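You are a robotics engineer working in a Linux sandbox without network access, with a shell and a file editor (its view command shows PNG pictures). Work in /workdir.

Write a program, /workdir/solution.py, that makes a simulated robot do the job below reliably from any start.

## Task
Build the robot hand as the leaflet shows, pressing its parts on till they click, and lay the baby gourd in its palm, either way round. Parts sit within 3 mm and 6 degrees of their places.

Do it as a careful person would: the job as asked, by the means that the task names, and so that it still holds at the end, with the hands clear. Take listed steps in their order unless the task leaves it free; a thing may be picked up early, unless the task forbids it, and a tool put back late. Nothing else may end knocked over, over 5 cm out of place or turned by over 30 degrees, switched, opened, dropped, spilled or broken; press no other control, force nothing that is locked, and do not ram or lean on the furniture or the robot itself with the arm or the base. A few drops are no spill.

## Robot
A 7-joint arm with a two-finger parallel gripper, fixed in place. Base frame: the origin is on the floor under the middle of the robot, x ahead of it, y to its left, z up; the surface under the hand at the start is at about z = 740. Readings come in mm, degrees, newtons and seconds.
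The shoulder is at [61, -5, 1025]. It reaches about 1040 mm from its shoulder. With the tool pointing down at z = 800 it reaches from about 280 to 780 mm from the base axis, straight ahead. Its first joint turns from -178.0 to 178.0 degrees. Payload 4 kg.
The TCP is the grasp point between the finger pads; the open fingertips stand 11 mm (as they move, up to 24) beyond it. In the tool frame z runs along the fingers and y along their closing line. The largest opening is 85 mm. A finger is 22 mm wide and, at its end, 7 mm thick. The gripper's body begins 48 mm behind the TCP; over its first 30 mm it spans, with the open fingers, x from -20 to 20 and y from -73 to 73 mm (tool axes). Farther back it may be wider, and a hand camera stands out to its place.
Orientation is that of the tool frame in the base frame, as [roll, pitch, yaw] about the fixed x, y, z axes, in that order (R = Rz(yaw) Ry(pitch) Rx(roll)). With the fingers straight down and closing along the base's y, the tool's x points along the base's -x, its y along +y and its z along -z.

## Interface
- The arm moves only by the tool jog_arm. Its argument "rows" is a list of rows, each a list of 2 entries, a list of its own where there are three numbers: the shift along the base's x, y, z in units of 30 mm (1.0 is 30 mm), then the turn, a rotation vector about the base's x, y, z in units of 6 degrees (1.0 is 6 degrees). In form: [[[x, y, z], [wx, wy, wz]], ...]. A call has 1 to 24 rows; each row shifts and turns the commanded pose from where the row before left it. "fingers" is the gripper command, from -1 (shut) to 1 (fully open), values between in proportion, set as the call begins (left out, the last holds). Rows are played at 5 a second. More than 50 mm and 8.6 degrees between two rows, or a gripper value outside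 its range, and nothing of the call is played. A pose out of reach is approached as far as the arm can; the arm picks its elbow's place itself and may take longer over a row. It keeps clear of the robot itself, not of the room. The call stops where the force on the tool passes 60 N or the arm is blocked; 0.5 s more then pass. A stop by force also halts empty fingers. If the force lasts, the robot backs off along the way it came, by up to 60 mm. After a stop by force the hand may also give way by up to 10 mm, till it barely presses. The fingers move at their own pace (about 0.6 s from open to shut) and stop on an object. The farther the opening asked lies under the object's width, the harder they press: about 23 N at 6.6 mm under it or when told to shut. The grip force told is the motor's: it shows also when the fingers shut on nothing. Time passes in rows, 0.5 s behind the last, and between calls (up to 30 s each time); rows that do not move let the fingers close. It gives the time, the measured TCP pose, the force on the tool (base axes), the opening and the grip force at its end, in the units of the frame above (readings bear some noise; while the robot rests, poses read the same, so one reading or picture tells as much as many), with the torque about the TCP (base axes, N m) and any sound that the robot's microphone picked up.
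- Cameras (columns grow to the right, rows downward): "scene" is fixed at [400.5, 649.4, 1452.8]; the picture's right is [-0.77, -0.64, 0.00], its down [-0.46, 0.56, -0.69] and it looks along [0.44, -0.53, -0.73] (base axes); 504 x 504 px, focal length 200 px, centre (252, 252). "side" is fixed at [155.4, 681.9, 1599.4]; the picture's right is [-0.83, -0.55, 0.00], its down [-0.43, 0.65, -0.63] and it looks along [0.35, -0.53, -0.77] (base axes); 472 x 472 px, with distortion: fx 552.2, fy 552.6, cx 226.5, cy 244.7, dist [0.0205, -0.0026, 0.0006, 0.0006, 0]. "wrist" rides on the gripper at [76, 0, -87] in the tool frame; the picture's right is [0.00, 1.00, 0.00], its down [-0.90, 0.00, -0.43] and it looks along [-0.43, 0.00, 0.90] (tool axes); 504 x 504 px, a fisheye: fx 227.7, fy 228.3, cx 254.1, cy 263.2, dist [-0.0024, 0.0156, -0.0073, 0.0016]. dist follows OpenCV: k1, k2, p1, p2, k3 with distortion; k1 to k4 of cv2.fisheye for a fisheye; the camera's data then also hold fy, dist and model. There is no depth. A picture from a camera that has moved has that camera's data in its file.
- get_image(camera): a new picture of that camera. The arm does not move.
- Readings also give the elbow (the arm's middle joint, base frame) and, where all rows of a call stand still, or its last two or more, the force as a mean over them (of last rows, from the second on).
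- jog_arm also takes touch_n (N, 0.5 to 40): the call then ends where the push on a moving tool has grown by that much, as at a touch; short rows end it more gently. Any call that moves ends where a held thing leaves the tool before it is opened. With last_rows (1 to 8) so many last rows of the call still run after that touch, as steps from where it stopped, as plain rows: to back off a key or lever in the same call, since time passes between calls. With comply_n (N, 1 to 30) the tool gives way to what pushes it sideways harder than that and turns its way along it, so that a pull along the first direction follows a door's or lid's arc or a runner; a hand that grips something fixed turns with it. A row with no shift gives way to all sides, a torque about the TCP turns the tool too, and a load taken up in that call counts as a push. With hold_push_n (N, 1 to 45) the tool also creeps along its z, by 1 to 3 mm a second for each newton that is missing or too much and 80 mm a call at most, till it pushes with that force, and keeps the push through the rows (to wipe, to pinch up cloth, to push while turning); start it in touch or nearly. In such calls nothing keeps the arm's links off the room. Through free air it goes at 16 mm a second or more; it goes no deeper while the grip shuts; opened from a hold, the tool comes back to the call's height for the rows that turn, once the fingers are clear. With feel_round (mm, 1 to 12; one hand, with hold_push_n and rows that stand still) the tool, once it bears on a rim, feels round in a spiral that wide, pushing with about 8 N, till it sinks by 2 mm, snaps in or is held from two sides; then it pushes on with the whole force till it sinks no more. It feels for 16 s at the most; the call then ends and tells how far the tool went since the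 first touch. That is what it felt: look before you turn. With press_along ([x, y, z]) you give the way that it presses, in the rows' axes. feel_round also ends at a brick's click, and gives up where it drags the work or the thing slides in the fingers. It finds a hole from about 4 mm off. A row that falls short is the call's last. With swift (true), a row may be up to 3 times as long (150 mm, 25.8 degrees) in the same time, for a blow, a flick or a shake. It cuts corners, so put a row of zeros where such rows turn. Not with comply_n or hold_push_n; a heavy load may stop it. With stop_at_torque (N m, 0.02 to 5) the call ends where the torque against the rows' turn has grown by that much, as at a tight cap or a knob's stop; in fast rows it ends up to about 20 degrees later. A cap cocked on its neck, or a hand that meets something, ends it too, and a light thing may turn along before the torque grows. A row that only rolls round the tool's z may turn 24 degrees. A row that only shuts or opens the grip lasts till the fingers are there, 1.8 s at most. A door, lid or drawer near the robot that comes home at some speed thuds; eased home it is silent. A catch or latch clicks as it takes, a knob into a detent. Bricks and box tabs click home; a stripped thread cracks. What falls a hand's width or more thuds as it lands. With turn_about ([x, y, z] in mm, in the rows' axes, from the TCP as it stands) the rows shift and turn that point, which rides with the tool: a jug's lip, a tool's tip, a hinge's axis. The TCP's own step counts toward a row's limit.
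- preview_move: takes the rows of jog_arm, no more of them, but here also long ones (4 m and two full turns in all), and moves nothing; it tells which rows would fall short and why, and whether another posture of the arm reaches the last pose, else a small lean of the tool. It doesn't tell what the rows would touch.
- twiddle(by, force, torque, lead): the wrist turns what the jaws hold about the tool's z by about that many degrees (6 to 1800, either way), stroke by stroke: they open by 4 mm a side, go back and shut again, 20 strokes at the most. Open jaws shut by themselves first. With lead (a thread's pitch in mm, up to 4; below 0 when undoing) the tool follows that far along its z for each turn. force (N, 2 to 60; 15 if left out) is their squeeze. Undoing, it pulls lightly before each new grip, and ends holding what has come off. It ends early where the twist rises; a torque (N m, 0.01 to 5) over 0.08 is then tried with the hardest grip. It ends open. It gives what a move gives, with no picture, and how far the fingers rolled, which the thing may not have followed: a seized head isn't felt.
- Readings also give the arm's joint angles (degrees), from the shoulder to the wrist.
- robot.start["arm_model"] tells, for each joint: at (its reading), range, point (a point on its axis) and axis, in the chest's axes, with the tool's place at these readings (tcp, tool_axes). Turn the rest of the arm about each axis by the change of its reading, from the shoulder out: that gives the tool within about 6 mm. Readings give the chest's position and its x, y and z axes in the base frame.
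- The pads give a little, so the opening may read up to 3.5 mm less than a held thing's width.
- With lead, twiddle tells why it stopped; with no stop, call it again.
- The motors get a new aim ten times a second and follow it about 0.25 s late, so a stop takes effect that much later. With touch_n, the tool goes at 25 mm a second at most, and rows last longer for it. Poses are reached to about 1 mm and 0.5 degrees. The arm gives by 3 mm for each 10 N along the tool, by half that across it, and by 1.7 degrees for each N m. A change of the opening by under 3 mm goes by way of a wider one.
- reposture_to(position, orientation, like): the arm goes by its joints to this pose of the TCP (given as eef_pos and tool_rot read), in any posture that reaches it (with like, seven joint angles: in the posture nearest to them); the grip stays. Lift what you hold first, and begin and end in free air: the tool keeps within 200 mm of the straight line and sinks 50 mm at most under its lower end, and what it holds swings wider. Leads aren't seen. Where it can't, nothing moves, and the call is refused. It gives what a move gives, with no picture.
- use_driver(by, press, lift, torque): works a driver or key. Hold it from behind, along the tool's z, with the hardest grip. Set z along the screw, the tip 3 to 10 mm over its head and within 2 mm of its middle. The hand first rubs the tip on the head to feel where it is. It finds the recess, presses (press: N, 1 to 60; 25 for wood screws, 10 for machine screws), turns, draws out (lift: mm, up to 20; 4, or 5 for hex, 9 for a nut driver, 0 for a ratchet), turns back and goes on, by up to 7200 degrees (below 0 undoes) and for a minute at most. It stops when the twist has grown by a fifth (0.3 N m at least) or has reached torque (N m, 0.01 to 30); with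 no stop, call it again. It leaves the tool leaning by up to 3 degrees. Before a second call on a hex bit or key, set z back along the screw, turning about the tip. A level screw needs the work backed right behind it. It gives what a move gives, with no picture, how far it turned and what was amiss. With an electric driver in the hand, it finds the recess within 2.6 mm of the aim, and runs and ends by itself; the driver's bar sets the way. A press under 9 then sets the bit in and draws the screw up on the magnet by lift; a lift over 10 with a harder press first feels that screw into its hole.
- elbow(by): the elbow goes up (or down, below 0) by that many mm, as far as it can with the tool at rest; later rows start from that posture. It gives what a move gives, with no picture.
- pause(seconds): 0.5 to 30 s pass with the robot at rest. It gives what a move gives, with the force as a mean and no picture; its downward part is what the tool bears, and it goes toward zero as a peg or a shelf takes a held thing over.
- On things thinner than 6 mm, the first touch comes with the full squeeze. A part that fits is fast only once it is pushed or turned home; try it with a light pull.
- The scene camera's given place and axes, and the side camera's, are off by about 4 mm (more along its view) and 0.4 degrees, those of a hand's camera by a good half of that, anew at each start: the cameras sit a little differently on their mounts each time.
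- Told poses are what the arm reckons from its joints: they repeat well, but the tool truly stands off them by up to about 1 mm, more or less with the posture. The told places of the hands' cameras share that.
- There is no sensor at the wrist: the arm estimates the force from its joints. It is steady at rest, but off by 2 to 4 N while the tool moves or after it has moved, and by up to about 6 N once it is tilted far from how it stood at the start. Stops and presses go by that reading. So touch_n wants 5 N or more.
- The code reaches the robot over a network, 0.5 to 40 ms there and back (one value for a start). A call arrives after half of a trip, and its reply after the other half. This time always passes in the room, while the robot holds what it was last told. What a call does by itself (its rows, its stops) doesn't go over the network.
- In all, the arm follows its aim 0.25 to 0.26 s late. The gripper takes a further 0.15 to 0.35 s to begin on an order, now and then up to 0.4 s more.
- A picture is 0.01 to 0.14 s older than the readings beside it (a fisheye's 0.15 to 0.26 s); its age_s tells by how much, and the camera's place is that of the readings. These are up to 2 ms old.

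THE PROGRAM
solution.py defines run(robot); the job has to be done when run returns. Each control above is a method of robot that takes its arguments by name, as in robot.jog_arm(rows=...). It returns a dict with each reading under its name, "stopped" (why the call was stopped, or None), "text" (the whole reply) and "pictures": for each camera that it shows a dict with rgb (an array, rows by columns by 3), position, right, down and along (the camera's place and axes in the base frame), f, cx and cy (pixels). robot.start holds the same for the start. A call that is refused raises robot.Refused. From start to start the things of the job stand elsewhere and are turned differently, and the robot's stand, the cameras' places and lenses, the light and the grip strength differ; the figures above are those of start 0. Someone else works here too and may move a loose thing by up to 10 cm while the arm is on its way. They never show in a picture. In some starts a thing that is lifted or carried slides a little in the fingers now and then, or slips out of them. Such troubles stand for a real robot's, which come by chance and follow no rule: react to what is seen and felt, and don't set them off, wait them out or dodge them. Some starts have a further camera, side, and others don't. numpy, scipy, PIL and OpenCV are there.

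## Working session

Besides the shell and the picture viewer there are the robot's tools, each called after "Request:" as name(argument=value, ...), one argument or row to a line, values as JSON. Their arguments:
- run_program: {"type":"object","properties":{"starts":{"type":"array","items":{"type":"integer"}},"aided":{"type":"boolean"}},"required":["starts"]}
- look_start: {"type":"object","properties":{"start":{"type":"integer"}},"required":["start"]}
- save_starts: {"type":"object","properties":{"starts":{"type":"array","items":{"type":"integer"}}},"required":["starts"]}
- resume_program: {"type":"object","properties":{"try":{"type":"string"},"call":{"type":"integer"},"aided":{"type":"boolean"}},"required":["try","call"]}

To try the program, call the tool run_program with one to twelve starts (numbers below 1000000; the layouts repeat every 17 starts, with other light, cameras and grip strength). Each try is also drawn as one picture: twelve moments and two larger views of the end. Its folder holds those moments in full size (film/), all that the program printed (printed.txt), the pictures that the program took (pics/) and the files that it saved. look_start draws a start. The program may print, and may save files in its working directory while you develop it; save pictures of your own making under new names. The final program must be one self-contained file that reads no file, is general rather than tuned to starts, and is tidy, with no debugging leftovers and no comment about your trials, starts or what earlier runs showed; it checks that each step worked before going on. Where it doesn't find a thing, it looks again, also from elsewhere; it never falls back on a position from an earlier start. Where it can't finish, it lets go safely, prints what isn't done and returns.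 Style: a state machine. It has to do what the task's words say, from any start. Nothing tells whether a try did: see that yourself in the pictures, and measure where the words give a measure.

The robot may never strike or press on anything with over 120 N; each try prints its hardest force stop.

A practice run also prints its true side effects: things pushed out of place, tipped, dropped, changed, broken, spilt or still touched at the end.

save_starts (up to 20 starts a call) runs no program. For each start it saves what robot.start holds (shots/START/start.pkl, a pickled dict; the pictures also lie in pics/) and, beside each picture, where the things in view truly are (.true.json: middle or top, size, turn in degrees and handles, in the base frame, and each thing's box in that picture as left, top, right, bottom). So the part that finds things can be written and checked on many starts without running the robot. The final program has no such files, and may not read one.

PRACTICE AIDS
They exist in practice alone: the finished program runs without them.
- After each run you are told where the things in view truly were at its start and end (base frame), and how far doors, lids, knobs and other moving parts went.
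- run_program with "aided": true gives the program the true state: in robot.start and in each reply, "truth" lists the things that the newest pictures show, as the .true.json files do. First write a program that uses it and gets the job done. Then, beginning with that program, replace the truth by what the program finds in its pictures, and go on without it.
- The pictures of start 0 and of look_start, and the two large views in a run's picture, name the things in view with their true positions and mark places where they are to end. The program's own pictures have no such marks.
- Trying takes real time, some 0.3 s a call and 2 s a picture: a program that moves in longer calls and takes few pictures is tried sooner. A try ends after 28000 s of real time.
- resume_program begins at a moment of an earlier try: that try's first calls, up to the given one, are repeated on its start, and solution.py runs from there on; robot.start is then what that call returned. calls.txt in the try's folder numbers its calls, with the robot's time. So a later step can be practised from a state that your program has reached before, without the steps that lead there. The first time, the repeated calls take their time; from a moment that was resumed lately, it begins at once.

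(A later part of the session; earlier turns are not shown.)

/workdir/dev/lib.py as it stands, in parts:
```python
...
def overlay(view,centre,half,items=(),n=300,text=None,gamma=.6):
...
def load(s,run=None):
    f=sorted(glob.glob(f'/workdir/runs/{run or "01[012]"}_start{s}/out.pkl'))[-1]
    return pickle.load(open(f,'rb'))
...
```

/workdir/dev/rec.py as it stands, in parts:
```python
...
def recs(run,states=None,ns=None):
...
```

```bash
cd /workdir && cat src/75_plan.py src/70_reach.py src/30_gripper.py
```

```text
# ---------------------------------------------------------------------------
# Choosing how to take a part and where to put it
# ---------------------------------------------------------------------------

STEEPEST_TILT = 56.0
ROCKING_LEAN = 18.0     # let go at this lean, a part settles on its foot
HOVER = 50.0
GOURD_SWERVE = 2.0

# A hold's tool pose is in the part's frame, a grasp's in the base frame. A plan's target is the
# part's pose when it is let go: in the stand's frame if the plan is final, else in the base frame.
Hold = namedtuple("Hold", "grip tool cost")
Grasp = namedtuple("Grasp", "hold tool opening cost")
Plan = namedtuple("Plan", "grasp target final")


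@lru_cache(maxsize=None)
def holds_of(kind):
    holds = []
    for grip in kind.grips:
        across = -UP if abs(grip.axis[2]) < 0.9 else (1, 0, 0)
        for side, pitch, depth in itertools.product((1, -1), range(0, 360, 10), grip.depths):
            tool = (frame(side * np.array(grip.axis), across, grip.point) @ turn(0, pitch, 0)
                    @ shift(0, 0, depth - tip_reach(grip.width)))
            holds.append(Hold(grip, tool, grip.cost + 0.25 * (grip.depths[0] - depth)))
    return holds


def points_down(tool):
    return -tool[2, 2] > np.cos(np.radians(STEEPEST_TILT))


def tool_cost(tool):
    return strain(tool) + (angle_between(tool[:3, 2], -UP) / 35) ** 2 if points_down(tool) else np.inf


def backed_off(tool, distance):
    """The tool moved upward, as steeply as it can go without either finger nearing what is between them."""
    return shift(distance * unit(UP - tool[:3, 1] * tool[2, 1])) @ tool


def room_for_fingers(room, tool, opening, besides):
    """The gripper's least clearance on its way down to a pose; below 0 if it would touch the ground."""
    points = gripper_points(round(opening))
    if room.height_over_ground(apply(tool, points)) < 1.5:
        return -1.0
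    least = 12.0
    for distance in (0, 15, 30, HOVER):
        least = room.clearance(apply(backed_off(tool, distance), points), besides, least)
        if least < 0:
            break
    return least


def grasp_with(room, thing, hold, tool):
    """The best opening with which the fingers get round a thing at this tool pose, if any."""
    shape, width = thing.kind.shape, hold.grip.width
    if (shape.distance(apply(hold.tool, gripper_points(round(width + 4))), 2) < 0.8
            or room.height_over_ground(apply(tool, gripper_points(round(width)))) < 1.5):
        return None
    options = []
    for opening in {min(width + extra, FULL_OPENING) for extra in (8, 14, 22, 30)}:
        own = shape.distance(apply(inverse(thing.pose) @ tool, gripper_points(round(opening))), 6)
        if own > 0.8:
            sideways = (opening - width) / 2 if gap(tool, thing.pose @ hold.tool)[1] < 1 else own
            options.append((min(sideways, 7, room_for_fingers(room, tool, opening, thing)), -opening))
    slack, opening = max(options, default=(0, 0))
    return Grasp(hold, tool, -opening, hold.cost + tool_cost(tool) + 0.4 * (7 - slack)) if slack > 1.5 else None


def grasps_of(thing):
    """Tool poses that would take a thing, cheapest first. Askew ones turn it as the fingers shut."""
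    options = []
    for hold in holds_of(thing.kind):
        square = thing.pose @ hold.tool
        if square[2, 2] > -0.3:
            continue
        skews = [angle * UP for angle in (0, -14, 14, -28, 28)] + [angle * square[:3, 0] for angle in (-14, 14)]
        for skew in skews:
            tool = nudged(square, np.hstack([0, 0, 0, skew]), apply(thing.pose, hold.grip.point))
            cost = hold.cost + tool_cost(tool) + np.linalg.norm(skew) / 5
            if cost < np.inf:
                options.append((cost, hold, tool))
    return sorted(options, key=lambda option: option[0])


def mountings(room, kind, seat):
    """The holds in which a part can be brought to its seat, each with its cost and the part's pose there."""
    yaws = (0, 180) if kind.reversible or kind is GOURD else (0,)
    rolls = (0, -5, 5, -10, 10, -30, 30) if kind is GOURD else (0,)
    bed = next((thing for thing in room.mounted if thing.kind is PAD), None)
    options = []
    for yaw, roll, hold in itertools.product(yaws, rolls, holds_of(kind)):
        pitch = abs(angle_between(hold.tool[:3, 0], UP) - 90)
        if hold.grip.cost or hold.cost > 1 or pitch > 22 or hold.tool[2, 2] > 0:
            continue
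        target = seat @ yawed(yaw) @ kind.rests[0] @ turn(roll, 0, 0)
        tool = target @ hold.tool
        fingers = apply(tool, gripper_points(round(hold.grip.width + 6)))
        if tool_cost(tool) < np.inf and (slack := room.clearance(fingers, bed, 6)) > 2:
            options.append((hold.cost + tool_cost(tool) + abs(roll) / 8 - 0.6 * slack, hold, target, pitch))
    least_pitch = min((option[3] for option in options), default=0)
    return [option[:3] for option in options if option[3] < least_pitch + 6]


def free_spots(room, thing, count=5):
    """Open, even places within easy reach."""
    spots = Grid(SHOULDER, 640, 20.0).points(TABLE_Z).reshape(-1, 3)
    radius = np.linalg.norm((spots - SHOULDER)[:, :2], axis=1)
    size = thing.kind.shape.radius
    usable = (abs(radius - 500) < 140) & (room.table.outside(spots) < -size - 40)
    for plank in room.planks:
        usable &= (plank.outside(spots) > size + 15) | (plank.outside(spots) < -min(size + 55, 95))
    spots, radius = spots[usable], radius[usable]
    space = np.min([Outline(other.corners[:, :2]).outside(spots) for other in room.things if other is not thing], 0)
    detour = sum(np.linalg.norm(spots - end.centre, axis=1) for end in (thing, room.stand))
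    cost = detour / 400 + abs(radius - 520) / 100 + np.maximum(0, size + 70 - space) / 12
    return spread_out(spots[np.argsort(cost)], 70, count)


def berths(room, thing, rest, onward_holds):
    """Poses in which a thing could be set down and taken up again in one of the holds, with their costs."""
    shape, found = thing.kind.shape, []
    for rank, spot in enumerate(free_spots(room, thing)):
        for yaw in range(0, 360, 20):
            pose = room.lowered(shape, shift(spot) @ yawed(yaw) @ rest @ shift(-shape.centre))
            onward = min((tool_cost(pose @ hold.tool) for hold in onward_holds), default=0)
            if onward < np.inf and room.clearance(apply(pose, shape.skin), thing) > 15:
                found.append((onward + 0.4 * rank, pose))
    return found


def best_berth(room, thing, hold, options):
    ranked = [(cost + tool_cost(pose @ hold.tool), pose) for cost, pose in options]
    for cost, pose in sorted(ranked, key=lambda option: option[0])[:12]:
        if cost < np.inf and all(room_for_fingers(room, pose @ hold.tool, opening, thing) > 8
                                 for opening in (hold.grip.width, release_opening(hold))):
            return cost, pose
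    return np.inf, None


def release_opening(hold):
    return min(hold.grip.width + 20, FULL_OPENING)


def is_among(tool, tools):
    return any(np.less(gap(tool, other), (12, 25)).all() for other in tools)


def plan_mounting(room, thing, options, avoid=()):
    """A way to take a thing straight to its seat."""
    plans = []
    for cost, hold, target in options:
        tool = thing.pose @ hold.tool
        if tool_cost(tool) < 4 and not is_among(tool, avoid) and (grasp := grasp_with(room, thing, hold, tool)):
            plans.append((cost + grasp.cost, Plan(grasp, inverse(room.stand.pose) @ target, True)))
    return min(plans, key=lambda plan: plan[0])[1] if plans else None


def turning_holds(kind, before, after):
    """The holds that keep the gripper off the table with the part lying on it in either way."""
    def clears(pose, hold):
        tool = pose @ hold.tool
        ground = apply(pose, kind.shape.corners)[:, 2].min()
        return points_down(tool) and apply(tool, gripper_points(round(hold.grip.width)))[:, 2].min() > ground + 2

    return [hold for hold in holds_of(kind) if clears(before, hold) and clears(after, hold)]


def plan_fetching(room, thing, onward_holds, avoid=()):
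    """A way to stand a thing upright in the open, or else to lay it there so that it can be stood up next."""
    options = [option for option in grasps_of(thing) if not is_among(option[2], avoid)]
    as_it_lies = max(thing.kind.rests, key=lambda rest: rest[2, :3] @ thing.pose[2, :3])
    upright = thing.kind.rests[0]
    aims = [(upright, onward_holds), (upright, ())]
    if as_it_lies is not upright:
        rocking = turn(ROCKING_LEAN * unit(turn_between(upright, as_it_lies)))
        aims += [(rocking, ()), (as_it_lies, turning_holds(thing.kind, as_it_lies, rocking))]
    for rest, holds in aims:
        places = berths(room, thing, rest, holds)
        best_cost, best = np.inf, None
        for cost, hold, tool in options:
            if cost > best_cost - 1:
                break
            if points_down(rest @ hold.tool) and (grasp := grasp_with(room, thing, hold, tool)):
                berth_cost, berth = best_berth(room, thing, hold, places)
                total = berth_cost + max(cost, grasp.cost)
                if total < best_cost:
                    best_cost, best = total, Plan(grasp, berth, False)
        if best:
            return best
    return None


def plan_putting_back(room, thing, grasp, held):
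    """A way to set down a thing that is in the fingers: upright if that can be, else as it hangs in them."""
    hold = Hold(grasp.hold.grip, inverse(held), 0)
    for rest in (thing.kind.rests[0], FINGERS_DOWN @ held):
        _, berth = best_berth(room, thing, hold, berths(room, thing, shift(-rest[:3, 3]) @ rest, ()))
        if berth is not None:
            return Plan(grasp._replace(hold=hold), berth, False)
    return None


def pinch_of(room, thing):
    """A way to get the fingers round a mounted part where it sits, if there is one."""
    grasps = [grasp_with(room, thing, hold, thing.pose @ hold.tool) for hold in holds_of(thing.kind)
              if not hold.grip.cost and tool_cost(thing.pose @ hold.tool) < np.inf]
    return min(filter(None, grasps), key=lambda grasp: grasp.cost, default=None)


# ---------------------------------------------------------------------------
# What the arm can reach, and ways between tool poses
# ---------------------------------------------------------------------------

SHOULDER = np.array([60.0, 0.0, 1025.0])
UPPER_ARM, FOREARM, WRIST_TO_TCP = 421.0, 314.4, 309.5
SHORTEST_SPAN, LONGEST_SPAN = 248.0, 724.0
FINGERS_DOWN = frame([0, -1, 0], -UP)


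def wrist_of(pose):
    return apply(pose, [0, 0, -WRIST_TO_TCP]) - SHOULDER


def wrist_angles(pose):
    """With the elbow up: the wrist's bend downward, its whole bend, and the last joint's angle."""
    wrist = wrist_of(pose)
    span, outward = np.linalg.norm(wrist), unit(wrist * (1, 1, 0))
    corner = np.arccos(np.clip((span ** 2 + FOREARM ** 2 - UPPER_ARM ** 2) / (2 * span * FOREARM), -1, 1))
    pitch = np.arcsin(wrist[2] / span) - corner
    forearm = np.cos(pitch) * outward + np.sin(pitch) * UP
    left = np.array([-outward[1], outward[0], 0])
    hinge = np.cross(forearm, pose[:3, 2])
    downward = np.degrees(np.arctan2(hinge @ left, forearm @ pose[:3, 2]))
    hinge = hinge * np.sign(downward) + 0.1 * left
    spin = np.degrees(np.arctan2(hinge @ pose[:3, 0], -hinge @ pose[:3, 1]))
    return downward, angle_between(forearm, pose[:3, 2]), spin


def strain(pose):
    """How awkward a tool pose is for the arm: 0 at ease, infinite out of reach."""
    span = np.linalg.norm(wrist_of(pose))
    if not SHORTEST_SPAN < span < LONGEST_SPAN:
        return np.inf
    downward, bend, spin = wrist_angles(pose)
    if downward < -12 or bend > 112 or abs(spin) > 172:
        return np.inf
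    return (max(0, span - 690) / 30 + max(0, 25 - bend) / 15 + max(0, bend - 100) / 12
            + max(0, 8 - downward) / 3 + max(0, abs(spin) - 110) / 50)


def drawn_in(pose):
    """The pose, moved toward the shoulder as far as it takes to be within the arm's length."""
    wrist = wrist_of(pose)
    excess = np.hypot(*wrist[:2]) - np.sqrt(max(0, (LONGEST_SPAN - 1) ** 2 - wrist[2] ** 2))
    return shift(-max(0, excess) * unit(wrist[:2]), 0) @ pose


def from_polar(azimuth, radius, height, twist=0.0, lean_x=0.0, lean_y=0.0):
    return (shift(SHOULDER[:2], 0) @ yawed(azimuth) @ shift(radius, 0, height)
            @ turn(lean_x, lean_y, 0) @ yawed(twist) @ FINGERS_DOWN)


def to_polar(pose, spin):
    """Numbers that can be blended without winding the last joint, now at spin, past its stop."""
    offset = pose[:3, 3] - SHOULDER
    local = yawed(-bearing(offset)) @ pose @ inverse(FINGERS_DOWN)
    quaternion = Rotation.from_matrix(local[:3, :3]).as_quat()
    twist = spin + wrap(2 * np.degrees(np.arctan2(quaternion[2], quaternion[3])) - spin)
    lean = turn_between(yawed(twist), local)
    return np.array([bearing(offset), np.hypot(*offset[:2]), pose[2, 3], twist, *lean[:2]])


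def route(start, spin, goal, is_clear):
    """Poses from start to goal that swing round the shoulder, raised till all are clear."""
    a, b = to_polar(start, spin), to_polar(goal, wrist_angles(goal)[2])
    change = b - a
    arc = np.radians(abs(change[0])) * max(a[1], b[1])
    turning = np.hypot(change[0] + change[3], np.hypot(*change[4:]))
    count = 2 + int(max(np.linalg.norm([arc, *change[1:3]]) / 38, turning / 7.5))
    stations = np.linspace(a, b, count)
    progress = np.linspace(0, 1, count)
    inner = np.max([a[1] - 0.6 * arc * progress, b[1] - 0.6 * arc * (1 - progress), np.full(count, 560)], 0)
    stations[:, 1] = np.minimum(stations[:, 1], inner)
    poses, unchecked = np.zeros((count, 4, 4)), np.ones(count, bool)
    for _ in range(40):
        blocked = np.zeros(count, bool)
        for i in np.flatnonzero(unchecked):
            poses[i] = drawn_in(from_polar(*stations[i]))
            blocked[i] = not is_clear(poses[i])
        if not blocked.any():
            break
        heights = stations[:, 2] + 10 * ndimage.binary_dilation(blocked)
        heights = np.minimum(np.maximum.accumulate(heights), np.maximum.accumulate(heights[::-1])[::-1])
        unchecked, stations[:, 2] = heights > stations[:, 2], heights
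    return [*poses, goal]


# ---------------------------------------------------------------------------
# The gripper, in the tool frame
# ---------------------------------------------------------------------------

FULL_OPENING = 85.0
CAMERA_MOUNT = frame([-0.9027, 0, -0.4302], [-0.4302, 0, 0.9027], [75.7, 0, -86.5])


def barrel(radius, low, high):
    return [(*(radius * p), z) for p in ring(12) for z in (low, high)]


PALM_SOLID = Solid(rectangle(22, 30, -62) + barrel(40, -80, -145))
WRIST_SOLIDS = [
    Solid(barrel(49, -140, -360)),
    Solid(box(20, 17, -76, -130, x=82) + box(10, 17, -115, -145, x=40)),
    Solid(box(24, 50, -132, -205, x=58)),
    Solid(box(14, 20, -100, -150, x=-48)),
]


def tip_reach(opening):
    """How far beyond the TCP the fingertips stand; they swing on links."""
    return np.sqrt(57.15 ** 2 - (opening / 2 - 6.5) ** 2) - 33.4


@lru_cache(maxsize=None)
def finger_solids(opening):
    h, t = opening / 2, tip_reach(opening)
    profiles = [
        (11.0, [(h, t), (h + 7, t), (h + 8, t - 38), (h, t - 38)]),
        (14.0, [(h + 3, t - 34), (h + 14, t - 34), (h + 31, t - 47), (h + 31, t - 58), (h, t - 50)]),
        (19.5, [(h + 1, t - 40), (h + 13, t - 44), (22, -80), (4, -70)]),
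        (14.0, [(h + 19, t - 50), (h + 31, t - 52), (72, -84), (66, -95), (46, -90)]),
    ]
    return [Solid(prism(half_x, [(side * y, z) for y, z in profile]))
            for half_x, profile in profiles for side in (-1, 1)]


def outer_points(solids, spacing):
    return np.vstack([points for solid in solids for points in (
        solid.corners, *(along_edge(a, b, spacing)[0] for a, b, _, _ in solid.edges()),
        *(over_face(corners, normal, spacing)[0] for corners, normal in solid.faces()))])


BODY_POINTS = outer_points([PALM_SOLID, *WRIST_SOLIDS], 22.0)


@lru_cache(maxsize=None)
def gripper_points(opening):
    solids = finger_solids(opening)
    return np.vstack([outer_points(solids[:2], 6.0), outer_points(solids[2:], 12.0), BODY_POINTS])
```

```bash
cd /workdir && cat solution.py | tail -50; cat dev/exph.py; cat dev/tail.py; cat dev/snd.py; cat runs/025_*/printed.txt | tail -30
```

```text
import numpy as np
S=[[0,0,0],[0,0,0]]; R=[None,None]
def go(tag='',**k):
    l=R[1]=R[0].jog_arm(**k); h=[x[:60] for x in l['text'].split('\n') if 'heard' in x or 'stopped' in x]
    if tag or h: print(tag,l['time'],l['eef_pos'],l['ft_force'],l['grip_width'],*h)
    return h
def dz(d,step=5,tag='',y=0,x=0,**k):
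    n=max(1,int(np.ceil(abs(d)/step))); return go(tag,rows=[[[x/n/30,y/n/30,d/n/30],[0,0,0]]]*n+[S,S],**k)
def to(z,step=5,tag='',**k): return dz(z-R[1]['eef_pos'][2],step,tag,**k)
def fg(w): go(rows=[S]*5,fingers=2*w/85-1)
def at(x,y,z,step=15):
    for i in range(2):
        d=np.array([x,y,z])-R[1]['eef_pos']; n=max(1,int(np.ceil(np.linalg.norm(d)/step)))
        h=go(rows=[[list(d/n/30),[0,0,0]]]*n+[S,S])
def row(d): return [[0,0,d/30],[0,0,0]]
def probe(v,n=16):
    v=np.array(v,float); out=[]; p0=np.array(R[1]['eef_pos']); ax=abs(v).argmax(); out.append(R[1]['ft_force'][ax])
    for i in range(n):
        l=R[1]=R[0].jog_arm(rows=[[list(v/30),[0,0,0]],S,S]); out.append(l['ft_force'][ax])
        if 'pop' in l['text'] or abs(out[-1])>18: break
    print('probe',v,out,'POP' if 'pop' in l['text'] else '-',(l['eef_pos']-p0).round(1))
    go(rows=[[list(-v/30),[0,0,0]]]*(i+1)+[S]); dz(-4,1); dz(4,1)
X,Y=440.3,122.1
def run(robot):
    R[0]=robot; R[1]=robot.start
    at(X,Y,847,3); fg(38); at(X,Y,830,6); fg(0); dz(-8,2,'first')
    for i in range(12):
        if dz(-1.5,1.5,'more'): break
    dz(R[1]['ft_force'][2]/2.5,2,'ease'); fg(42); go('open',rows=[S]); dz(40,10,'away')
import numpy as np
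S=[[0,0,0],[0,0,0]]; R=[None,None]
def go(tag='',**k):
    l=R[1]=R[0].jog_arm(**k); h=[x[:60] for x in l['text'].split('\n') if 'heard' in x or 'stopped' in x]
    if tag or h: print(tag,l['time'],l['eef_pos'],l['ft_force'],l['grip_width'],*h)
    return h
def dz(d,step=5,tag='',y=0,x=0,**k):
    n=max(1,int(np.ceil(abs(d)/step))); return go(tag,rows=[[[x/n/30,y/n/30,d/n/30],[0,0,0]]]*n+[S,S],**k)
def to(z,step=5,tag='',**k): return dz(z-R[1]['eef_pos'][2],step,tag,**k)
def fg(w): go(rows=[S]*5,fingers=2*w/85-1)
def at(x,y,z,step=15):
    for i in range(2):
        d=np.array([x,y,z])-R[1]['eef_pos']; n=max(1,int(np.ceil(np.linalg.norm(d)/step)))
        h=go(rows=[[list(d/n/30),[0,0,0]]]*n+[S,S])
def row(d): return [[0,0,d/30],[0,0,0]]
def probe(v,n=16):
    v=np.array(v,float); out=[]; p0=np.array(R[1]['eef_pos']); ax=abs(v).argmax(); out.append(R[1]['ft_force'][ax])
    for i in range(n):
        l=R[1]=R[0].jog_arm(rows=[[list(v/30),[0,0,0]],S,S]); out.append(l['ft_force'][ax])
        if 'pop' in l['text'] or abs(out[-1])>18: break
    print('probe',v,out,'POP' if 'pop' in l['text'] else '-',(l['eef_pos']-p0).round(1))
    go(rows=[[list(-v/30),[0,0,0]]]*(i+1)+[S]); dz(-4,1); dz(4,1)


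# ---- development logging (not part of the final program)
import pickle as _pk, time as _tm, traceback as _tb
_LOG=open('log.txt','w'); _REC=open('rec.pkl','wb'); _B=[None]; _N=[0]; _ST=['']; _T0=_tm.time(); _NC=[0]
np.set_printoptions(precision=1,suppress=True,linewidth=200)
def _log(*a): print(*a,file=_LOG,flush=True)
def _sn(k): return ''.join(w[0] for w in k.name.split()[:2])
def _th(t): return None if t is None else (t.kind.name,t.pose.copy(),{k.name:v for k,v in t.merits.items()})
class _Robot:
    def __init__(s,r): s.r=r; s.start=r.start; s.Refused=r.Refused
    def __getattr__(s,n):
        def call(**kw):
            l=getattr(s.r,n)(**kw); b=_B[0]; _NC[0]+=1
            if n=='get_image':
                p=dict(l['pictures'][kw['camera']]); p['rgb']=cv2.imencode('.png',p['rgb'],[cv2.IMWRITE_PNG_COMPRESSION,1])[1]; R=b.room
                _pk.dump(dict(n=_N[0],state=_ST[0],picture=p,tool=b.arm.pose,opening=b.arm.opening,mount=b.arm.mount,truth=l.get('truth'),part=_th(b.part),held=b.held,target=b.target if b.plan else None,
                   stand=_th(R.stand),leaflet=_th(R.leaflet),loose=[_th(t) for t in R.loose],mounted=[_th(t) for t in R.mounted],table=R.table and R.table.corners,planks=[q.corners for q in R.planks]),_REC); _REC.flush()
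                _log(f'      #{_NC[0]} pic',_N[0]); _N[0]+=1
            elif 'eef_pos' in l:
                ex=[x[:90] for x in l['text'].split('\n') if x.split(':')[0] not in ('time','eef_pos','tool_rot','ft_force','wrist_torque','grip_width','grip_force','joint angles','elbow','chest position','chest axes',"joints allow a turn about the tool's z of",'mean force')]
                _log(f'      #{_NC[0]}',len(kw.get('rows',[])),{k:(round(v,2) if isinstance(v,float) else v) for k,v in kw.items() if k in('fingers','touch_n','hold_push_n')} or '',l['time'],l['eef_pos'],l['tool_rot'],'F',l['ft_force'],'w',l['grip_width'],'J',[round(j) for j in l['joint angles']],*ex)
            return l
        return call
def _wrap(n):
    f=getattr(Builder,n)
    def g(s):
        _B[0]=s; _ST[0]=n; _log(f'{n} [{len(s.steps)} left] t={s.arm.reading["time"]} real={_tm.time()-_T0:.0f} cpu={_tm.process_time():.0f}')
        r=f(s); p=s.part
        if n=='survey': _log('   ->',len(s.room.loose),[(_sn(t.kind),*t.centre[:2].round().astype(int).tolist(),round(tilt_of(t.pose))) for t in s.room.loose])
        if n=='inspect' and p: _log('   ->',p.kind.name,p.centre,'yaw',round(bearing(p.pose[:3,0]),1),'tilt',round(tilt_of(p.pose),1),[(_sn(k),int(m),round(gap(q,p.pose)[1])) for m,k,q in getattr(p,'fits',[])[::-1][:5]],'loose',len(s.room.loose))
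        if n=='search_stand': _log('   ->',p and (p.kind.name,apply(inverse(s.room.stand.pose),p.centre),round(tilt_of(p.pose))),np.array(sorted([100*v for v,_ in find_fallen.fits])[::-1][:12]).round())
        if n in('present',) and s.held is not None: _log('   -> slip',np.array(gap(s.plan.grasp.hold.tool@s.held,np.eye(4))))
        if n=='make_plan' and s.plan: g_=s.plan.grasp; _log('   ->','FINAL' if s.plan.final else 'FETCH','axis',np.array(g_.hold.grip.axis),'holdcost',g_.hold.cost,'tilt',round(angle_between(g_.tool[:3,2],-UP)),'skew',round(gap(g_.tool,p.pose@g_.hold.tool)[1]),'open',g_.opening,'cost',round(g_.cost,1),'target',s.target[:3,3],'tilt',round(angle_between((s.target@g_.hold.tool)[:3,2],-UP)))
        return r
    setattr(Builder,n,g)
for _n in 'overview calibrate survey choose inspect make_plan pick set_down present press push_home lay verify recover finish put_back search_stand review make_room firm_up give_up'.split():
    if hasattr(Builder,_n): _wrap(_n)
def run(robot):
    b=Builder(_Robot(robot))
    try: b.run()
    except Exception: _log(_tb.format_exc()); print(_tb.format_exc()[-700:])
    print('left',len(b.steps),'real',round(_tm.time()-_T0),'cpu',round(_tm.process_time()))
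import sys,re,glob
for f in sys.argv[1:]:
    st=None; out=[]
    for l in open(f+'/log.txt'):
        m=re.match(r'(\w+) \[(\d+) left',l)
        if m: st=m.group(1),m.group(2)
        h=re.search(r'heard: ([a-z, ]+?)( stopped|$)',l)
        if 'hold_push_n' in l or h: out.append(f"{st[1]}{dict(press='',push_home='h').get(st[0],st[0])}:{''.join(w[0] for w in h.group(1).split()) if h else '-'}")
    print(f[5:],' '.join(out)[:420])
first 398.7 [439.7, 122.1, 829.2] [-4.9, -2.2, 14.8] 30.0 heard: snap
more 399.8 [439.7, 122.1, 829.2] [-5.3, -2.3, 16.9] 30.0
more 400.9 [439.8, 122.1, 828.7] [-6.0, -2.9, 20.6] 30.0
more 402.0 [440.3, 122.1, 827.3] [-5.9, -3.4, 21.3] 30.0
more 403.1 [440.5, 122.0, 825.5] [-7.0, -3.3, 21.4] 30.0
more 404.2 [441.0, 122.2, 824.3] [-5.4, -4.7, 21.4] 30.0
more 405.3 [441.2, 122.1, 823.1] [-4.9, -3.6, 21.7] 30.0
more 406.4 [441.1, 122.1, 822.4] [-4.8, -4.2, 23.2] 30.0
more 407.5 [441.2, 122.1, 822.2] [-5.4, -4.4, 26.1] 30.0
more 408.6 [441.2, 122.1, 822.1] [-5.9, -4.5, 28.7] 30.0
more 409.7 [441.2, 122.1, 822.0] [-7.0, -4.7, 33.2] 30.0
more 410.8 [441.2, 122.1, 822.0] [-7.4, -5.2, 35.6] 30.0
more 411.9 [442.4, 122.3, 815.5] [-3.6, -4.1, 25.7] 30.0 heard: pop
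ease 414.0 [442.3, 122.2, 815.6] [1.6, -0.9, 1.6] 30.0 heard: snap
open 416.6 [440.0, 122.0, 814.8] [-0.1, 0.6, -0.1] 42.1
away 418.3 [439.6, 122.9, 854.2] [-0.2, 0.7, 0.0] 42.1
```

```bash
cd /workdir && cat dev/rec.py dev/sub.py dev/mk.sh; cat dev/t14.py; grep -n -v '^      #' runs/020_start25/log.txt | tail -40 | cut -c1-220 | head -24
```

```text
exec(open('/workdir/dev/lib.py').read())
import os
sn=lambda k:''.join(w[0] for w in k.name.split()[:2]); K={k.name:k for k in KINDS+[STAND,LEAFLET]}
def recs(run,states=None,ns=None):
    f=open(sorted(glob.glob(f'/workdir/runs/*{run}/rec.pkl'))[-1],'rb')
    while True:
        try: r=pickle.load(f)
        except Exception: return
        if states and r['state'] not in states.split(): continue
        if ns is not None and r['n'] not in ns: continue
        r['picture']['rgb']=cv2.imdecode(r['picture']['rgb'],1)
        r['view']=View(r['picture'],r['tool'],r['opening'],r['mount'])
        th=lambda t:t and Thing(K[t[0]],t[1],{K[k]:v for k,v in t[2].items()})
        room=Room(); room.stand=th(r['stand']); room.leaflet=th(r['leaflet']); room.loose=[th(t) for t in r['loose']]; room.mounted=[th(t) for t in r['mounted']]
        room.table=None if r['table'] is None else Outline(r['table']); room.planks=[Outline(p) for p in r['planks']]
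        r['room']=room; r['part']=th(r['part'])
        yield r
def sub(p,*pairs):
    s=open('/workdir/'+p).read()
    for a,b in pairs:
        assert s.count(a)==1,(p,a,s.count(a)); s=s.replace(a,b)
    open('/workdir/'+p,'w').write(s)
def between(p,a,b,new):
    s=open('/workdir/'+p).read(); i=s.index(a); j=s.index(b,i) if b else len(s)
    open('/workdir/'+p,'w').write(s[:i]+new+s[j:])
cd /workdir; cat src/*.py dev/tail.py > solution.py; python3 -c "
import importlib.util as u,time; t=time.time(); s=u.spec_from_file_location('s','solution.py'); m=u.module_from_spec(s); s.loader.exec_module(m); print('ok',round(time.time()-t,1))"; rm -rf __pycache__; date
exec(open('/workdir/dev/rooms.py').read())
for s in map(int,sys.argv[1:]):
    room=get_room(s); out=[]; tm=0; T=room.stand.pose
    for step in STEPS:
        kind,seat=step.kind,step.seat
        c=[t for t in room.loose if t.kind is kind]; seat=T@seat
        if c:
            p=min(c,key=lambda t:(not t.upright,np.linalg.norm(t.centre-seat[:3,3]))); txt=''
            for k in range(5):
                t0=time.time()
                o=mountings(room,kind,seat); plan=(p.upright and plan_mounting(room,p,o)) or plan_fetching(room,p,[h for _,h,_ in o]); tm=max(tm,time.time()-t0)
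                r=np.hypot(*(p.centre-SHOULDER)[:2])
                if not plan or not o: txt+=f' NONE r{r:.0f} t{tilt_of(p.pose):.0f} o{len(o)}'; break
                g=plan.grasp
                if plan.final:
                    if kind is GOURD: txt+=f' x{g.hold.grip.point[0]} {angle_between(g.tool[:3,2],-UP):.0f}/{angle_between((T@plan.target@g.hold.tool)[:3,2],-UP):.0f} roll{tilt_of(plan.target):.0f}'
                    break
                txt+=f' [r{r:.0f} t{tilt_of(p.pose):.0f}>{tilt_of(plan.target):.0f} ax{np.argmax(np.abs(g.hold.grip.axis))} hc{g.hold.cost:.1f} {angle_between(g.tool[:3,2],-UP):.0f}/{angle_between((plan.target@g.hold.tool)[:3,2],-UP):.0f} sk{gap(g.tool,p.pose@g.hold.tool)[1]:.0f}]'.replace(' sk0','').replace(' hc0.0','')
                p.pose=plan.target
            if txt and (kind is GOURD or 'NONE' in txt or os.environ.get('ALL')): out.append(sn(kind)+txt)
            room.loose.remove(p)
        room.mounted.append(Thing(kind,seat,step=step))
    print(s,round(tm,1),' | '.join(out))
277:pick [19 left] t=342.3 real=325 cpu=40
285:inspect [19 left] t=357.2 real=336 cpu=40
292:   -> palm cover [ 759.1 -390.5  748.3] yaw 60.8 tilt 0.0 [('pc', 3925, 0), ('pp', 2637, 0), ('pp', 1336, 45), ('pc', 1315, 44), ('pp', 1269, 46)] loose 20
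293:make_plan [19 left] t=364.9 real=346 cpu=41
294:   -> FETCH axis [0 1 0] holdcost 1.5 tilt 17 skew 14 open 20 cost 4.7 target [400. 440. 740.] tilt 10
295:pick [19 left] t=364.9 real=347 cpu=41
302:inspect [19 left] t=376.2 real=356 cpu=41
309:   -> palm cover [ 771.1 -396.6  748.3] yaw 64.3 tilt 0.0 [('pc', 3951, 0), ('pp', 2800, 0), ('pp', 1447, 41), ('pc', 1399, 41), ('pp', 1118, 50)] loose 20
310:make_plan [19 left] t=382.8 real=364 cpu=41
311:make_room [19 left] t=382.8 real=364 cpu=42
312:inspect [19 left] t=382.8 real=364 cpu=42
319:   -> thumb motor [ 735.  -464.4  755.4] yaw 74.4 tilt 0.0 [('tm', 1063, 0), ('tu', 705, 0), ('fm', 682, 1), ('tu', 641, 180), ('fm', 605, 92)] loose 20
320:make_plan [19 left] t=389.4 real=371 cpu=42
321:   -> FETCH axis [1 0 0] holdcost 0.0 tilt 20 skew 0 open 44 cost 2.3 target [ 680.  -140.   740.1] tilt 20
322:pick [19 left] t=389.4 real=371 cpu=42
328:set_down [19 left] t=397.5 real=378 cpu=43
334:inspect [19 left] t=407.7 real=388 cpu=43
341:   -> thumb motor [ 680.  -140.2  755.4] yaw 179.5 tilt 0.0 [('tm', 1207, 0), ('tm', 1206, 180), ('fm', 798, 179), ('fm', 739, 0), ('fm', 662, 90)] loose 20
342:choose [19 left] t=413.6 real=396 cpu=43
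343:inspect [19 left] t=413.6 real=396 cpu=43
350:   -> palm cover [ 771.3 -396.5  748.3] yaw 64.2 tilt 0.0 [('pc', 4033, 0), ('pp', 2492, 4), ('pc', 1450, 39), ('pp', 1441, 41), ('pp', 1246, 49)] loose 20
351:make_plan [19 left] t=420.6 real=403 cpu=44
352:make_room [19 left] t=420.6 real=403 cpu=44
353:inspect [19 left] t=420.6 real=403 cpu=44
```

```bash
cd /workdir && sed -n 130,303p runs/020_start25/log.txt | grep -v ' pic ' | grep -v '^choose' | awk '/^inspect/{s=1;print;next} /^[a-z]/{s=0} !(s&&/^      #/)' | cut -c1-200 | sed 's/ J \[.*\]//' | head -90
```

```text
      #102 5 {'fingers': -1.0} 177.7 [752.1, -376.9, 781.7] [165.5, -10.2, 55.4] F [-1.0, -0.1, 4.3] w 0.0
      #103 5 {'fingers': -0.53} 179.6 [751.3, -376.3, 779.1] [165.7, -10.3, 55.3] F [-2.0, -0.5, 3.6] w 20.0
      #104 7  181.5 [741.8, -368.5, 827.4] [165.7, -10.3, 55.3] F [0.1, -0.3, 0.8] w 20.0
inspect [19 left] t=181.5 real=183 cpu=30
   -> palm cover [ 769.9 -382.7  748.3] yaw 59.7 tilt 0.0 [('pc', 3942, 0), ('pp', 2595, 0), ('pp', 1449, 45), ('pc', 1332, 46), ('pp', 1278, 44)] loose 20
make_plan [19 left] t=188.0 real=189 cpu=31
   -> FETCH axis [0 1 0] holdcost 2.25 tilt 40 skew 28 open 42 cost 5.8 target [400. 440. 740.] tilt 40
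pick [19 left] t=188.0 real=190 cpu=32
      #111 21 {'fingers': -0.01} 194.5 [753.1, -391.7, 826.3] [179.7, 39.9, -148.4] F [-0.4, 0.6, -0.2] w 41.6
      #113 13 {'touch_n': 9} 197.7 [753.6, -393.0, 775.1] [-179.6, 39.9, -147.9] F [-1.1, -0.2, 1.3] w 41.6
      #114 5 {'fingers': -1.0} 199.6 [753.6, -393.0, 775.2] [-179.6, 39.9, -147.9] F [-1.1, -0.1, 0.9] w 0.0
      #115 5 {'fingers': -0.01} 201.5 [753.6, -393.0, 775.3] [-179.6, 39.9, -147.9] F [-1.2, -0.1, 0.8] w 42.4
      #116 7  203.4 [753.5, -392.5, 825.4] [-179.6, 39.9, -147.9] F [0.4, -1.3, -0.1] w 42.4
inspect [19 left] t=203.4 real=198 cpu=32
   -> palm cover [ 715.2 -363.8  748.3] yaw 60.6 tilt 0.0 [('pc', 3953, 0), ('pp', 2805, 1), ('pp', 1331, 42), ('pc', 1245, 44), ('pc', 1243, 45)] loose 20
inspect [19 left] t=210.7 real=204 cpu=33
   -> palm cover [ 715.6 -364.2  748.3] yaw 60.8 tilt 0.0 [('pc', 3888, 0), ('pp', 2628, 0), ('pp', 1329, 44), ('pc', 1312, 44), ('pc', 1288, 46)] loose 20
make_plan [19 left] t=217.1 real=210 cpu=33
   -> FETCH axis [0 1 0] holdcost 1.5 tilt 14 skew 14 open 20 cost 2.8 target [400. 440. 740.] tilt 0
pick [19 left] t=217.1 real=211 cpu=34
      #129 19 {'fingers': -0.53} 222.4 [698.9, -355.0, 827.6] [-165.9, -0.1, -119.4] F [-0.8, -0.8, 0.9] w 20.0
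      #131 12 {'touch_n': 9} 225.4 [710.7, -361.1, 778.4] [-165.9, -0.1, -119.3] F [-0.9, 0.3, 1.3] w 20.0
      #132 3  226.5 [709.9, -360.3, 779.2] [-165.9, -0.1, -118.8] F [-0.6, 0.5, 0.5] w 20.0
      #133 3  227.6 [709.5, -362.0, 778.4] [-166.4, 0.1, -119.3] F [-1.1, 0.7, 0.5] w 20.0
      #134 3  228.7 [710.4, -361.3, 779.4] [-165.9, -0.1, -118.8] F [-1.0, 0.1, 0.5] w 20.0
      #135 5 {'fingers': -1.0} 230.6 [710.2, -360.9, 780.4] [-165.9, -0.1, -118.9] F [-0.5, -0.4, 3.0] w 0.0
      #136 5 {'fingers': -0.53} 232.5 [710.3, -360.9, 779.3] [-165.9, -0.1, -118.9] F [-0.4, 0.3, 0.7] w 20.0
      #137 7  234.4 [699.7, -355.0, 828.2] [-165.9, -0.1, -118.9] F [-1.1, -1.6, 1.4] w 20.0
inspect [19 left] t=234.4 real=219 cpu=34
   -> palm cover [ 719.9 -366.7  748.3] yaw 61.0 tilt 0.0 [('pc', 3961, 0), ('pp', 2765, 0), ('pc', 1412, 43), ('pc', 1340, 46), ('pp', 1331, 45)] loose 20
make_plan [19 left] t=241.9 real=228 cpu=34
   -> FETCH axis [0 1 0] holdcost 1.5 tilt 14 skew 14 open 20 cost 2.8 target [400. 440. 740.] tilt 0
pick [19 left] t=241.9 real=228 cpu=35
      #144 8 {'fingers': -0.53} 244.8 [704.3, -357.5, 828.0] [166.1, -0.1, 61.1] F [-0.8, -0.3, 2.0] w 20.0
      #146 12 {'touch_n': 9} 247.7 [713.7, -364.2, 777.7] [166.1, -0.1, 61.1] F [-0.9, -0.4, 1.5] w 20.0
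      #147 3  248.8 [714.7, -363.6, 779.6] [166.1, -0.1, 61.1] F [-1.3, -0.7, 1.2] w 20.0
      #148 5 {'fingers': -1.0} 250.7 [714.8, -363.7, 780.7] [166.0, -0.1, 61.1] F [-0.8, -0.9, 3.8] w 0.0
      #149 5 {'fingers': -0.53} 252.6 [714.3, -363.0, 779.6] [166.0, -0.1, 61.1] F [-1.0, -0.5, 1.4] w 20.0
      #150 7  254.5 [704.2, -356.9, 828.2] [165.9, -0.1, 61.1] F [-0.7, -0.6, 1.7] w 20.0
inspect [19 left] t=254.5 real=234 cpu=35
   -> palm cover [ 723.5 -368.1  748.3] yaw 61.3 tilt 0.0 [('pc', 3921, 0), ('pp', 2538, 0), ('pc', 1350, 44), ('pp', 1349, 44), ('pc', 1262, 46)] loose 20
make_plan [19 left] t=262.0 real=243 cpu=35
   -> FETCH axis [0 1 0] holdcost 2.25 tilt 24 skew 14 open 20 cost 4.2 target [400. 440. 740.] tilt 20
pick [19 left] t=262.0 real=243 cpu=36
      #157 16 {'fingers': -0.53} 266.5 [711.7, -351.1, 828.6] [-166.0, -19.9, -118.3] F [-1.3, -0.5, 1.7] w 20.4
      #159 11 {'touch_n': 9} 269.3 [721.5, -356.8, 779.7] [-166.2, -20.4, -118.8] F [-0.5, 0.1, 1.8] w 20.4
      #160 3  270.4 [722.4, -356.4, 780.1] [-165.9, -19.9, -118.9] F [-0.6, 0.0, 2.0] w 20.4
      #161 5 {'fingers': -1.0} 272.3 [722.4, -356.3, 782.0] [-165.8, -19.9, -118.9] F [-1.0, -1.1, 4.6] w 0.0
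      #162 5 {'fingers': -0.53} 274.2 [722.6, -356.3, 780.1] [-165.8, -19.9, -118.9] F [-0.5, -0.5, 1.7] w 20.0
      #163 7  276.1 [711.9, -351.7, 829.0] [-165.8, -19.9, -118.9] F [-1.4, 0.6, 1.5] w 20.0
inspect [19 left] t=276.1 real=252 cpu=36
   -> palm cover [ 736.2 -375.1  748.3] yaw 53.5 tilt 0.0 [('pc', 3828, 0), ('pp', 2595, 0), ('pp', 1476, 39), ('pc', 1400, 38), ('pp', 1008, 54)] loose 20
make_plan [19 left] t=283.2 real=260 cpu=36
   -> FETCH axis [0 1 0] holdcost 1.5 tilt 17 skew 14 open 20 cost 3.6 target [400. 440. 740.] tilt 10
pick [19 left] t=283.2 real=260 cpu=37
      #170 22 {'fingers': -0.53} 288.8 [719.2, -367.6, 827.1] [-165.9, 10.2, -126.6] F [0.6, -1.0, 1.5] w 20.0
      #172 11 {'touch_n': 9} 291.6 [728.4, -375.1, 778.2] [-166.1, 9.7, -126.6] F [0.3, -1.1, 1.4] w 20.0
      #173 5 {'fingers': -1.0} 292.9 [729.3, -375.2, 781.3] [-166.1, 9.7, -126.6] F [-0.3, -0.8, 2.1] w 0.0 stopped in row 3: the held thing left the tool; the comman
      #174 5 {'fingers': -0.53} 295.2 [729.3, -375.2, 781.3] [-166.1, 9.7, -126.6] F [0.0, -1.1, 1.2] w 20.0
      #175 7  297.1 [720.5, -368.1, 829.2] [-166.1, 9.7, -126.6] F [-0.2, 0.4, 0.4] w 20.0
inspect [19 left] t=297.1 real=272 cpu=37
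   -> palm cover [ 742.5 -379.5  748.3] yaw 56.1 tilt 0.0 [('pc', 4023, 0), ('pp', 2796, 1), ('pp', 1512, 41), ('pc', 1474, 41), ('pp', 1331, 48)] loose 20
make_plan [19 left] t=305.0 real=285 cpu=37
   -> FETCH axis [0 1 0] holdcost 1.5 tilt 17 skew 14 open 20 cost 3.9 target [400. 440. 740.] tilt 10
pick [19 left] t=305.0 real=285 cpu=38
      #182 7 {'fingers': -0.53} 307.6 [725.4, -372.2, 827.2] [165.8, -9.8, 56.4] F [-0.7, -0.3, 0.6] w 20.4
      #184 12 {'touch_n': 9} 310.5 [734.8, -379.3, 777.9] [166.3, -10.0, 56.3] F [-0.5, -0.8, 0.9] w 20.4
      #185 5 {'fingers': -1.0} 312.4 [734.9, -379.7, 778.5] [166.2, -10.0, 56.3] F [-0.4, -0.5, 1.6] w 12.0
      #186 3  313.5 [734.9, -380.3, 793.5] [166.1, -10.0, 56.3] F [-0.5, -1.3, 0.8] w 0.0 stopped in row 3: the held thing left the tool; the commanded pose is now the 
recover [19 left] t=313.5 real=292 cpu=38
      #187 7  315.4 [726.8, -373.9, 831.0] [166.3, -10.0, 56.3] F [-0.5, -0.5, 1.0] w 0.0
inspect [19 left] t=315.4 real=293 cpu=38
   -> palm cover [ 744.5 -380.5  748.3] yaw 56.9 tilt 0.0 [('pc', 3977, 0), ('pp', 2830, 0), ('pc', 1396, 41), ('pp', 1387, 40), ('pp', 1275, 46)] loose 20
make_plan [19 left] t=322.6 real=302 cpu=38
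   -> FETCH axis [0 1 0] holdcost 1.5 tilt 17 skew 14 open 20 cost 4.0 target [400. 440. 740.] tilt 10
pick [19 left] t=322.6 real=302 cpu=39
      #194 19 {'fingers': -0.53} 327.5 [727.7, -373.7, 826.8] [165.9, -10.1, 57.0] F [-0.2, -0.5, 1.7] w 20.0
      #196 11 {'touch_n': 9} 330.3 [736.3, -381.0, 777.7] [165.9, -10.1, 56.9] F [-0.5, 0.0, 0.6] w 20.0
      #197 5 {'fingers': -1.0} 332.2 [737.4, -381.5, 781.7] [165.8, -9.8, 56.9] F [0.2, 0.1, 4.3] w 0.0
      #198 5 {'fingers': -0.53} 334.1 [736.4, -381.1, 779.3] [166.2, -9.9, 56.8] F [0.0, 0.1, 3.1] w 20.0
      #199 7  336.0 [727.2, -374.5, 826.6] [166.2, -10.0, 56.8] F [-0.7, -0.1, 1.9] w 20.0
inspect [19 left] t=336.0 real=313 cpu=39
   -> palm cover [ 754.4 -387.5  748.3] yaw 61.8 tilt 0.0 [('pc', 4060, 0), ('pp', 2714, 0), ('pp', 1537, 42), ('pc', 1406, 44), ('pp', 1393, 47)] loose 20
make_plan [19 left] t=342.3 real=324 cpu=40
   -> FETCH axis [0 1 0] holdcost 1.5 tilt 14 skew 14 open 20 cost 3.6 target [400. 440. 740.] tilt 0
pick [19 left] t=342.3 real=325 cpu=40
      #206 17 {'fingers': -0.53} 347.3 [737.6, -378.8, 827.7] [-165.9, -0.2, -118.5] F [0.6, 0.0, 1.4] w 20.4
      #208 12 {'touch_n': 9} 350.2 [749.4, -385.0, 777.8] [-166.3, 0.0, -118.0] F [-1.0, -0.3, 2.2] w 20.4
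      #209 3  351.3 [748.6, -384.0, 779.1] [-165.8, -0.2, -118.5] F [-0.7, -0.2, 1.3] w 20.4
      #210 5 {'fingers': -1.0} 353.2 [748.8, -384.2, 780.3] [-165.7, -0.2, -118.5] F [0.1, -0.4, 3.6] w 0.0
```

```bash
cd /workdir && sed -n 112,131p runs/020_start25/log.txt | cut -c1-200 | sed 's/ J \[.*\]//'; ls runs | grep -E 'start(8|25)$'; export OMP_NUM_THREADS=1; cat > /tmp/a.py <<'E'
exec(open('/workdir/dev/rec.py').read())
ims=[]
for r in recs('020_start25','inspect pick'):
    p=r['part']
    if p and p.kind is COVER and r['state']=='pick':
        ims.append(overlay(r['view'],p.centre,60,[],400,str(r['n'])))
        ims.append(overlay(r['view'],p.centre,60,[(p.kind.shape,p.pose)],400,str(r['n'])))
    if len(ims)>=8: break
cv2.imwrite('/tmp/o.png',np.vstack([np.hstack(ims[:4]),np.hstack(ims[4:])])[...,::-1])
E
python3 /tmp/a.py; grep -n "def overlay" -A14 dev/lib.py; python3 - <<'E'
import json,glob
for f in glob.glob('/workdir/shots/8/**/*scene*.true.json',recursive=True)[:1]:
    d=json.load(open(f)); d=d if isinstance(d,list) else d.get('things',d)
    for t in d:
        if 'cover' in str(t): print(t)
E
```

```text
      #89 5 {'fingers': -1.0} 155.8 [745.0, -369.6, 781.7] [-165.7, 10.3, -125.3] F [0.4, -1.0, 4.2] w 0.0
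      #90 5 {'fingers': -0.53} 157.7 [744.7, -369.8, 779.6] [-166.1, 10.5, -125.4] F [0.4, -0.9, 2.1] w 20.0
      #91 7  159.6 [735.3, -362.9, 828.0] [-166.1, 10.4, -125.4] F [-0.4, -1.1, 0.6] w 20.0
inspect [19 left] t=159.6 real=167 cpu=28
      #92 12 {'fingers': 1.0} 162.6 [658.1, -380.1, 830.2] [-179.9, -0.3, -65.2] F [0.2, -0.9, 1.3] w 85.2
      #93 pic 38
      #94 8 {'fingers': 1.0} 164.7 [791.7, -356.4, 881.2] [179.8, -19.7, -25.9] F [-0.2, -0.7, 0.8] w 85.2
      #95 pic 39
      #96 9 {'fingers': 1.0} 167.2 [640.7, -288.8, 830.3] [-179.9, -0.3, 7.0] F [-0.3, -0.8, 1.3] w 85.2
      #97 pic 40
   -> palm cover [ 759.5 -375.6  748.3] yaw 55.2 tilt 0.0 [('pc', 3806, 0), ('pp', 2610, 1), ('pc', 1517, 40), ('pp', 1508, 41), ('pp', 1149, 50)] loose 20
make_plan [19 left] t=167.2 real=174 cpu=30
   -> FETCH axis [0 1 0] holdcost 1.5 tilt 17 skew 14 open 20 cost 4.3 target [400. 440. 740.] tilt 10
pick [19 left] t=167.2 real=175 cpu=30
      #98 10 {'fingers': -0.53} 171.8 [742.5, -368.6, 827.0] [166.2, -9.8, 55.2] F [0.3, 0.1, 1.6] w 19.6
      #99 pic 41
      #100 11 {'touch_n': 9} 174.5 [751.5, -374.7, 778.5] [166.2, -9.8, 55.2] F [-1.7, -0.4, 2.1] w 19.6
      #101 3  175.6 [751.1, -376.1, 778.7] [166.0, -10.3, 55.3] F [-0.9, -0.1, 1.3] w 19.6
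      #102 5 {'fingers': -1.0} 177.7 [752.1, -376.9, 781.7] [165.5, -10.2, 55.4] F [-1.0, -0.1, 4.3] w 0.0
      #103 5 {'fingers': -0.53} 179.6 [751.3, -376.3, 779.1] [165.7, -10.3, 55.3] F [-2.0, -0.5, 3.6] w 20.0
011_start8
015_start25
020_start25
10:def overlay(view,centre,half,items=(),n=300,text=None,gamma=.6):
11-    c=view.project(np.array(centre,float)); r=half*view.focal[0]/np.linalg.norm(centre-view.eye); s=-n/2/r if view.fisheye else n/2/r
12-    M=np.array([[s,0,n/2-s*c[0]],[0,s,n/2-s*c[1]]])
13-    im=cv2.warpAffine(view.rgb[...,::-1],M,(n,n),flags=cv2.INTER_CUBIC); im=(255*(im/255.)**gamma).astype(np.uint8)
14-    for k,(shape,pose) in enumerate(items):
15-        i=shape.visible_edges(apply(inverse(pose),view.eye))
16-        for sg in (-.25,.25):
17-          for p in view.project(apply(pose,shape.edge_points[i]+sg*shape.edge_spans[i])):
18-            x,y=np.round(M@[*p,1]).astype(int)
19-            if 0<=x<n and 0<=y<n: im[y,x]=[(0,255,0),(0,0,255),(255,0,0)][k%3]
20-    if text: cv2.putText(im,text,(3,13),0,.42,(255,0,0),1,cv2.LINE_AA)
21-    return im
22-def load(s,run=None):
23-    f=sorted(glob.glob(f'/workdir/runs/{run or "01[012]"}_start{s}/out.pkl'))[-1]
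24-    return pickle.load(open(f,'rb'))
{'name': 'palm cover', 'centre': [752.0, -370.0, 749.0], 'size': [84.0, 46.0, 18.0], 'yaw': -125.0, 'tilt': 0, 'foot_top_z': [740.0, 757.0], 'box': [283, 255, 301, 267]}
```

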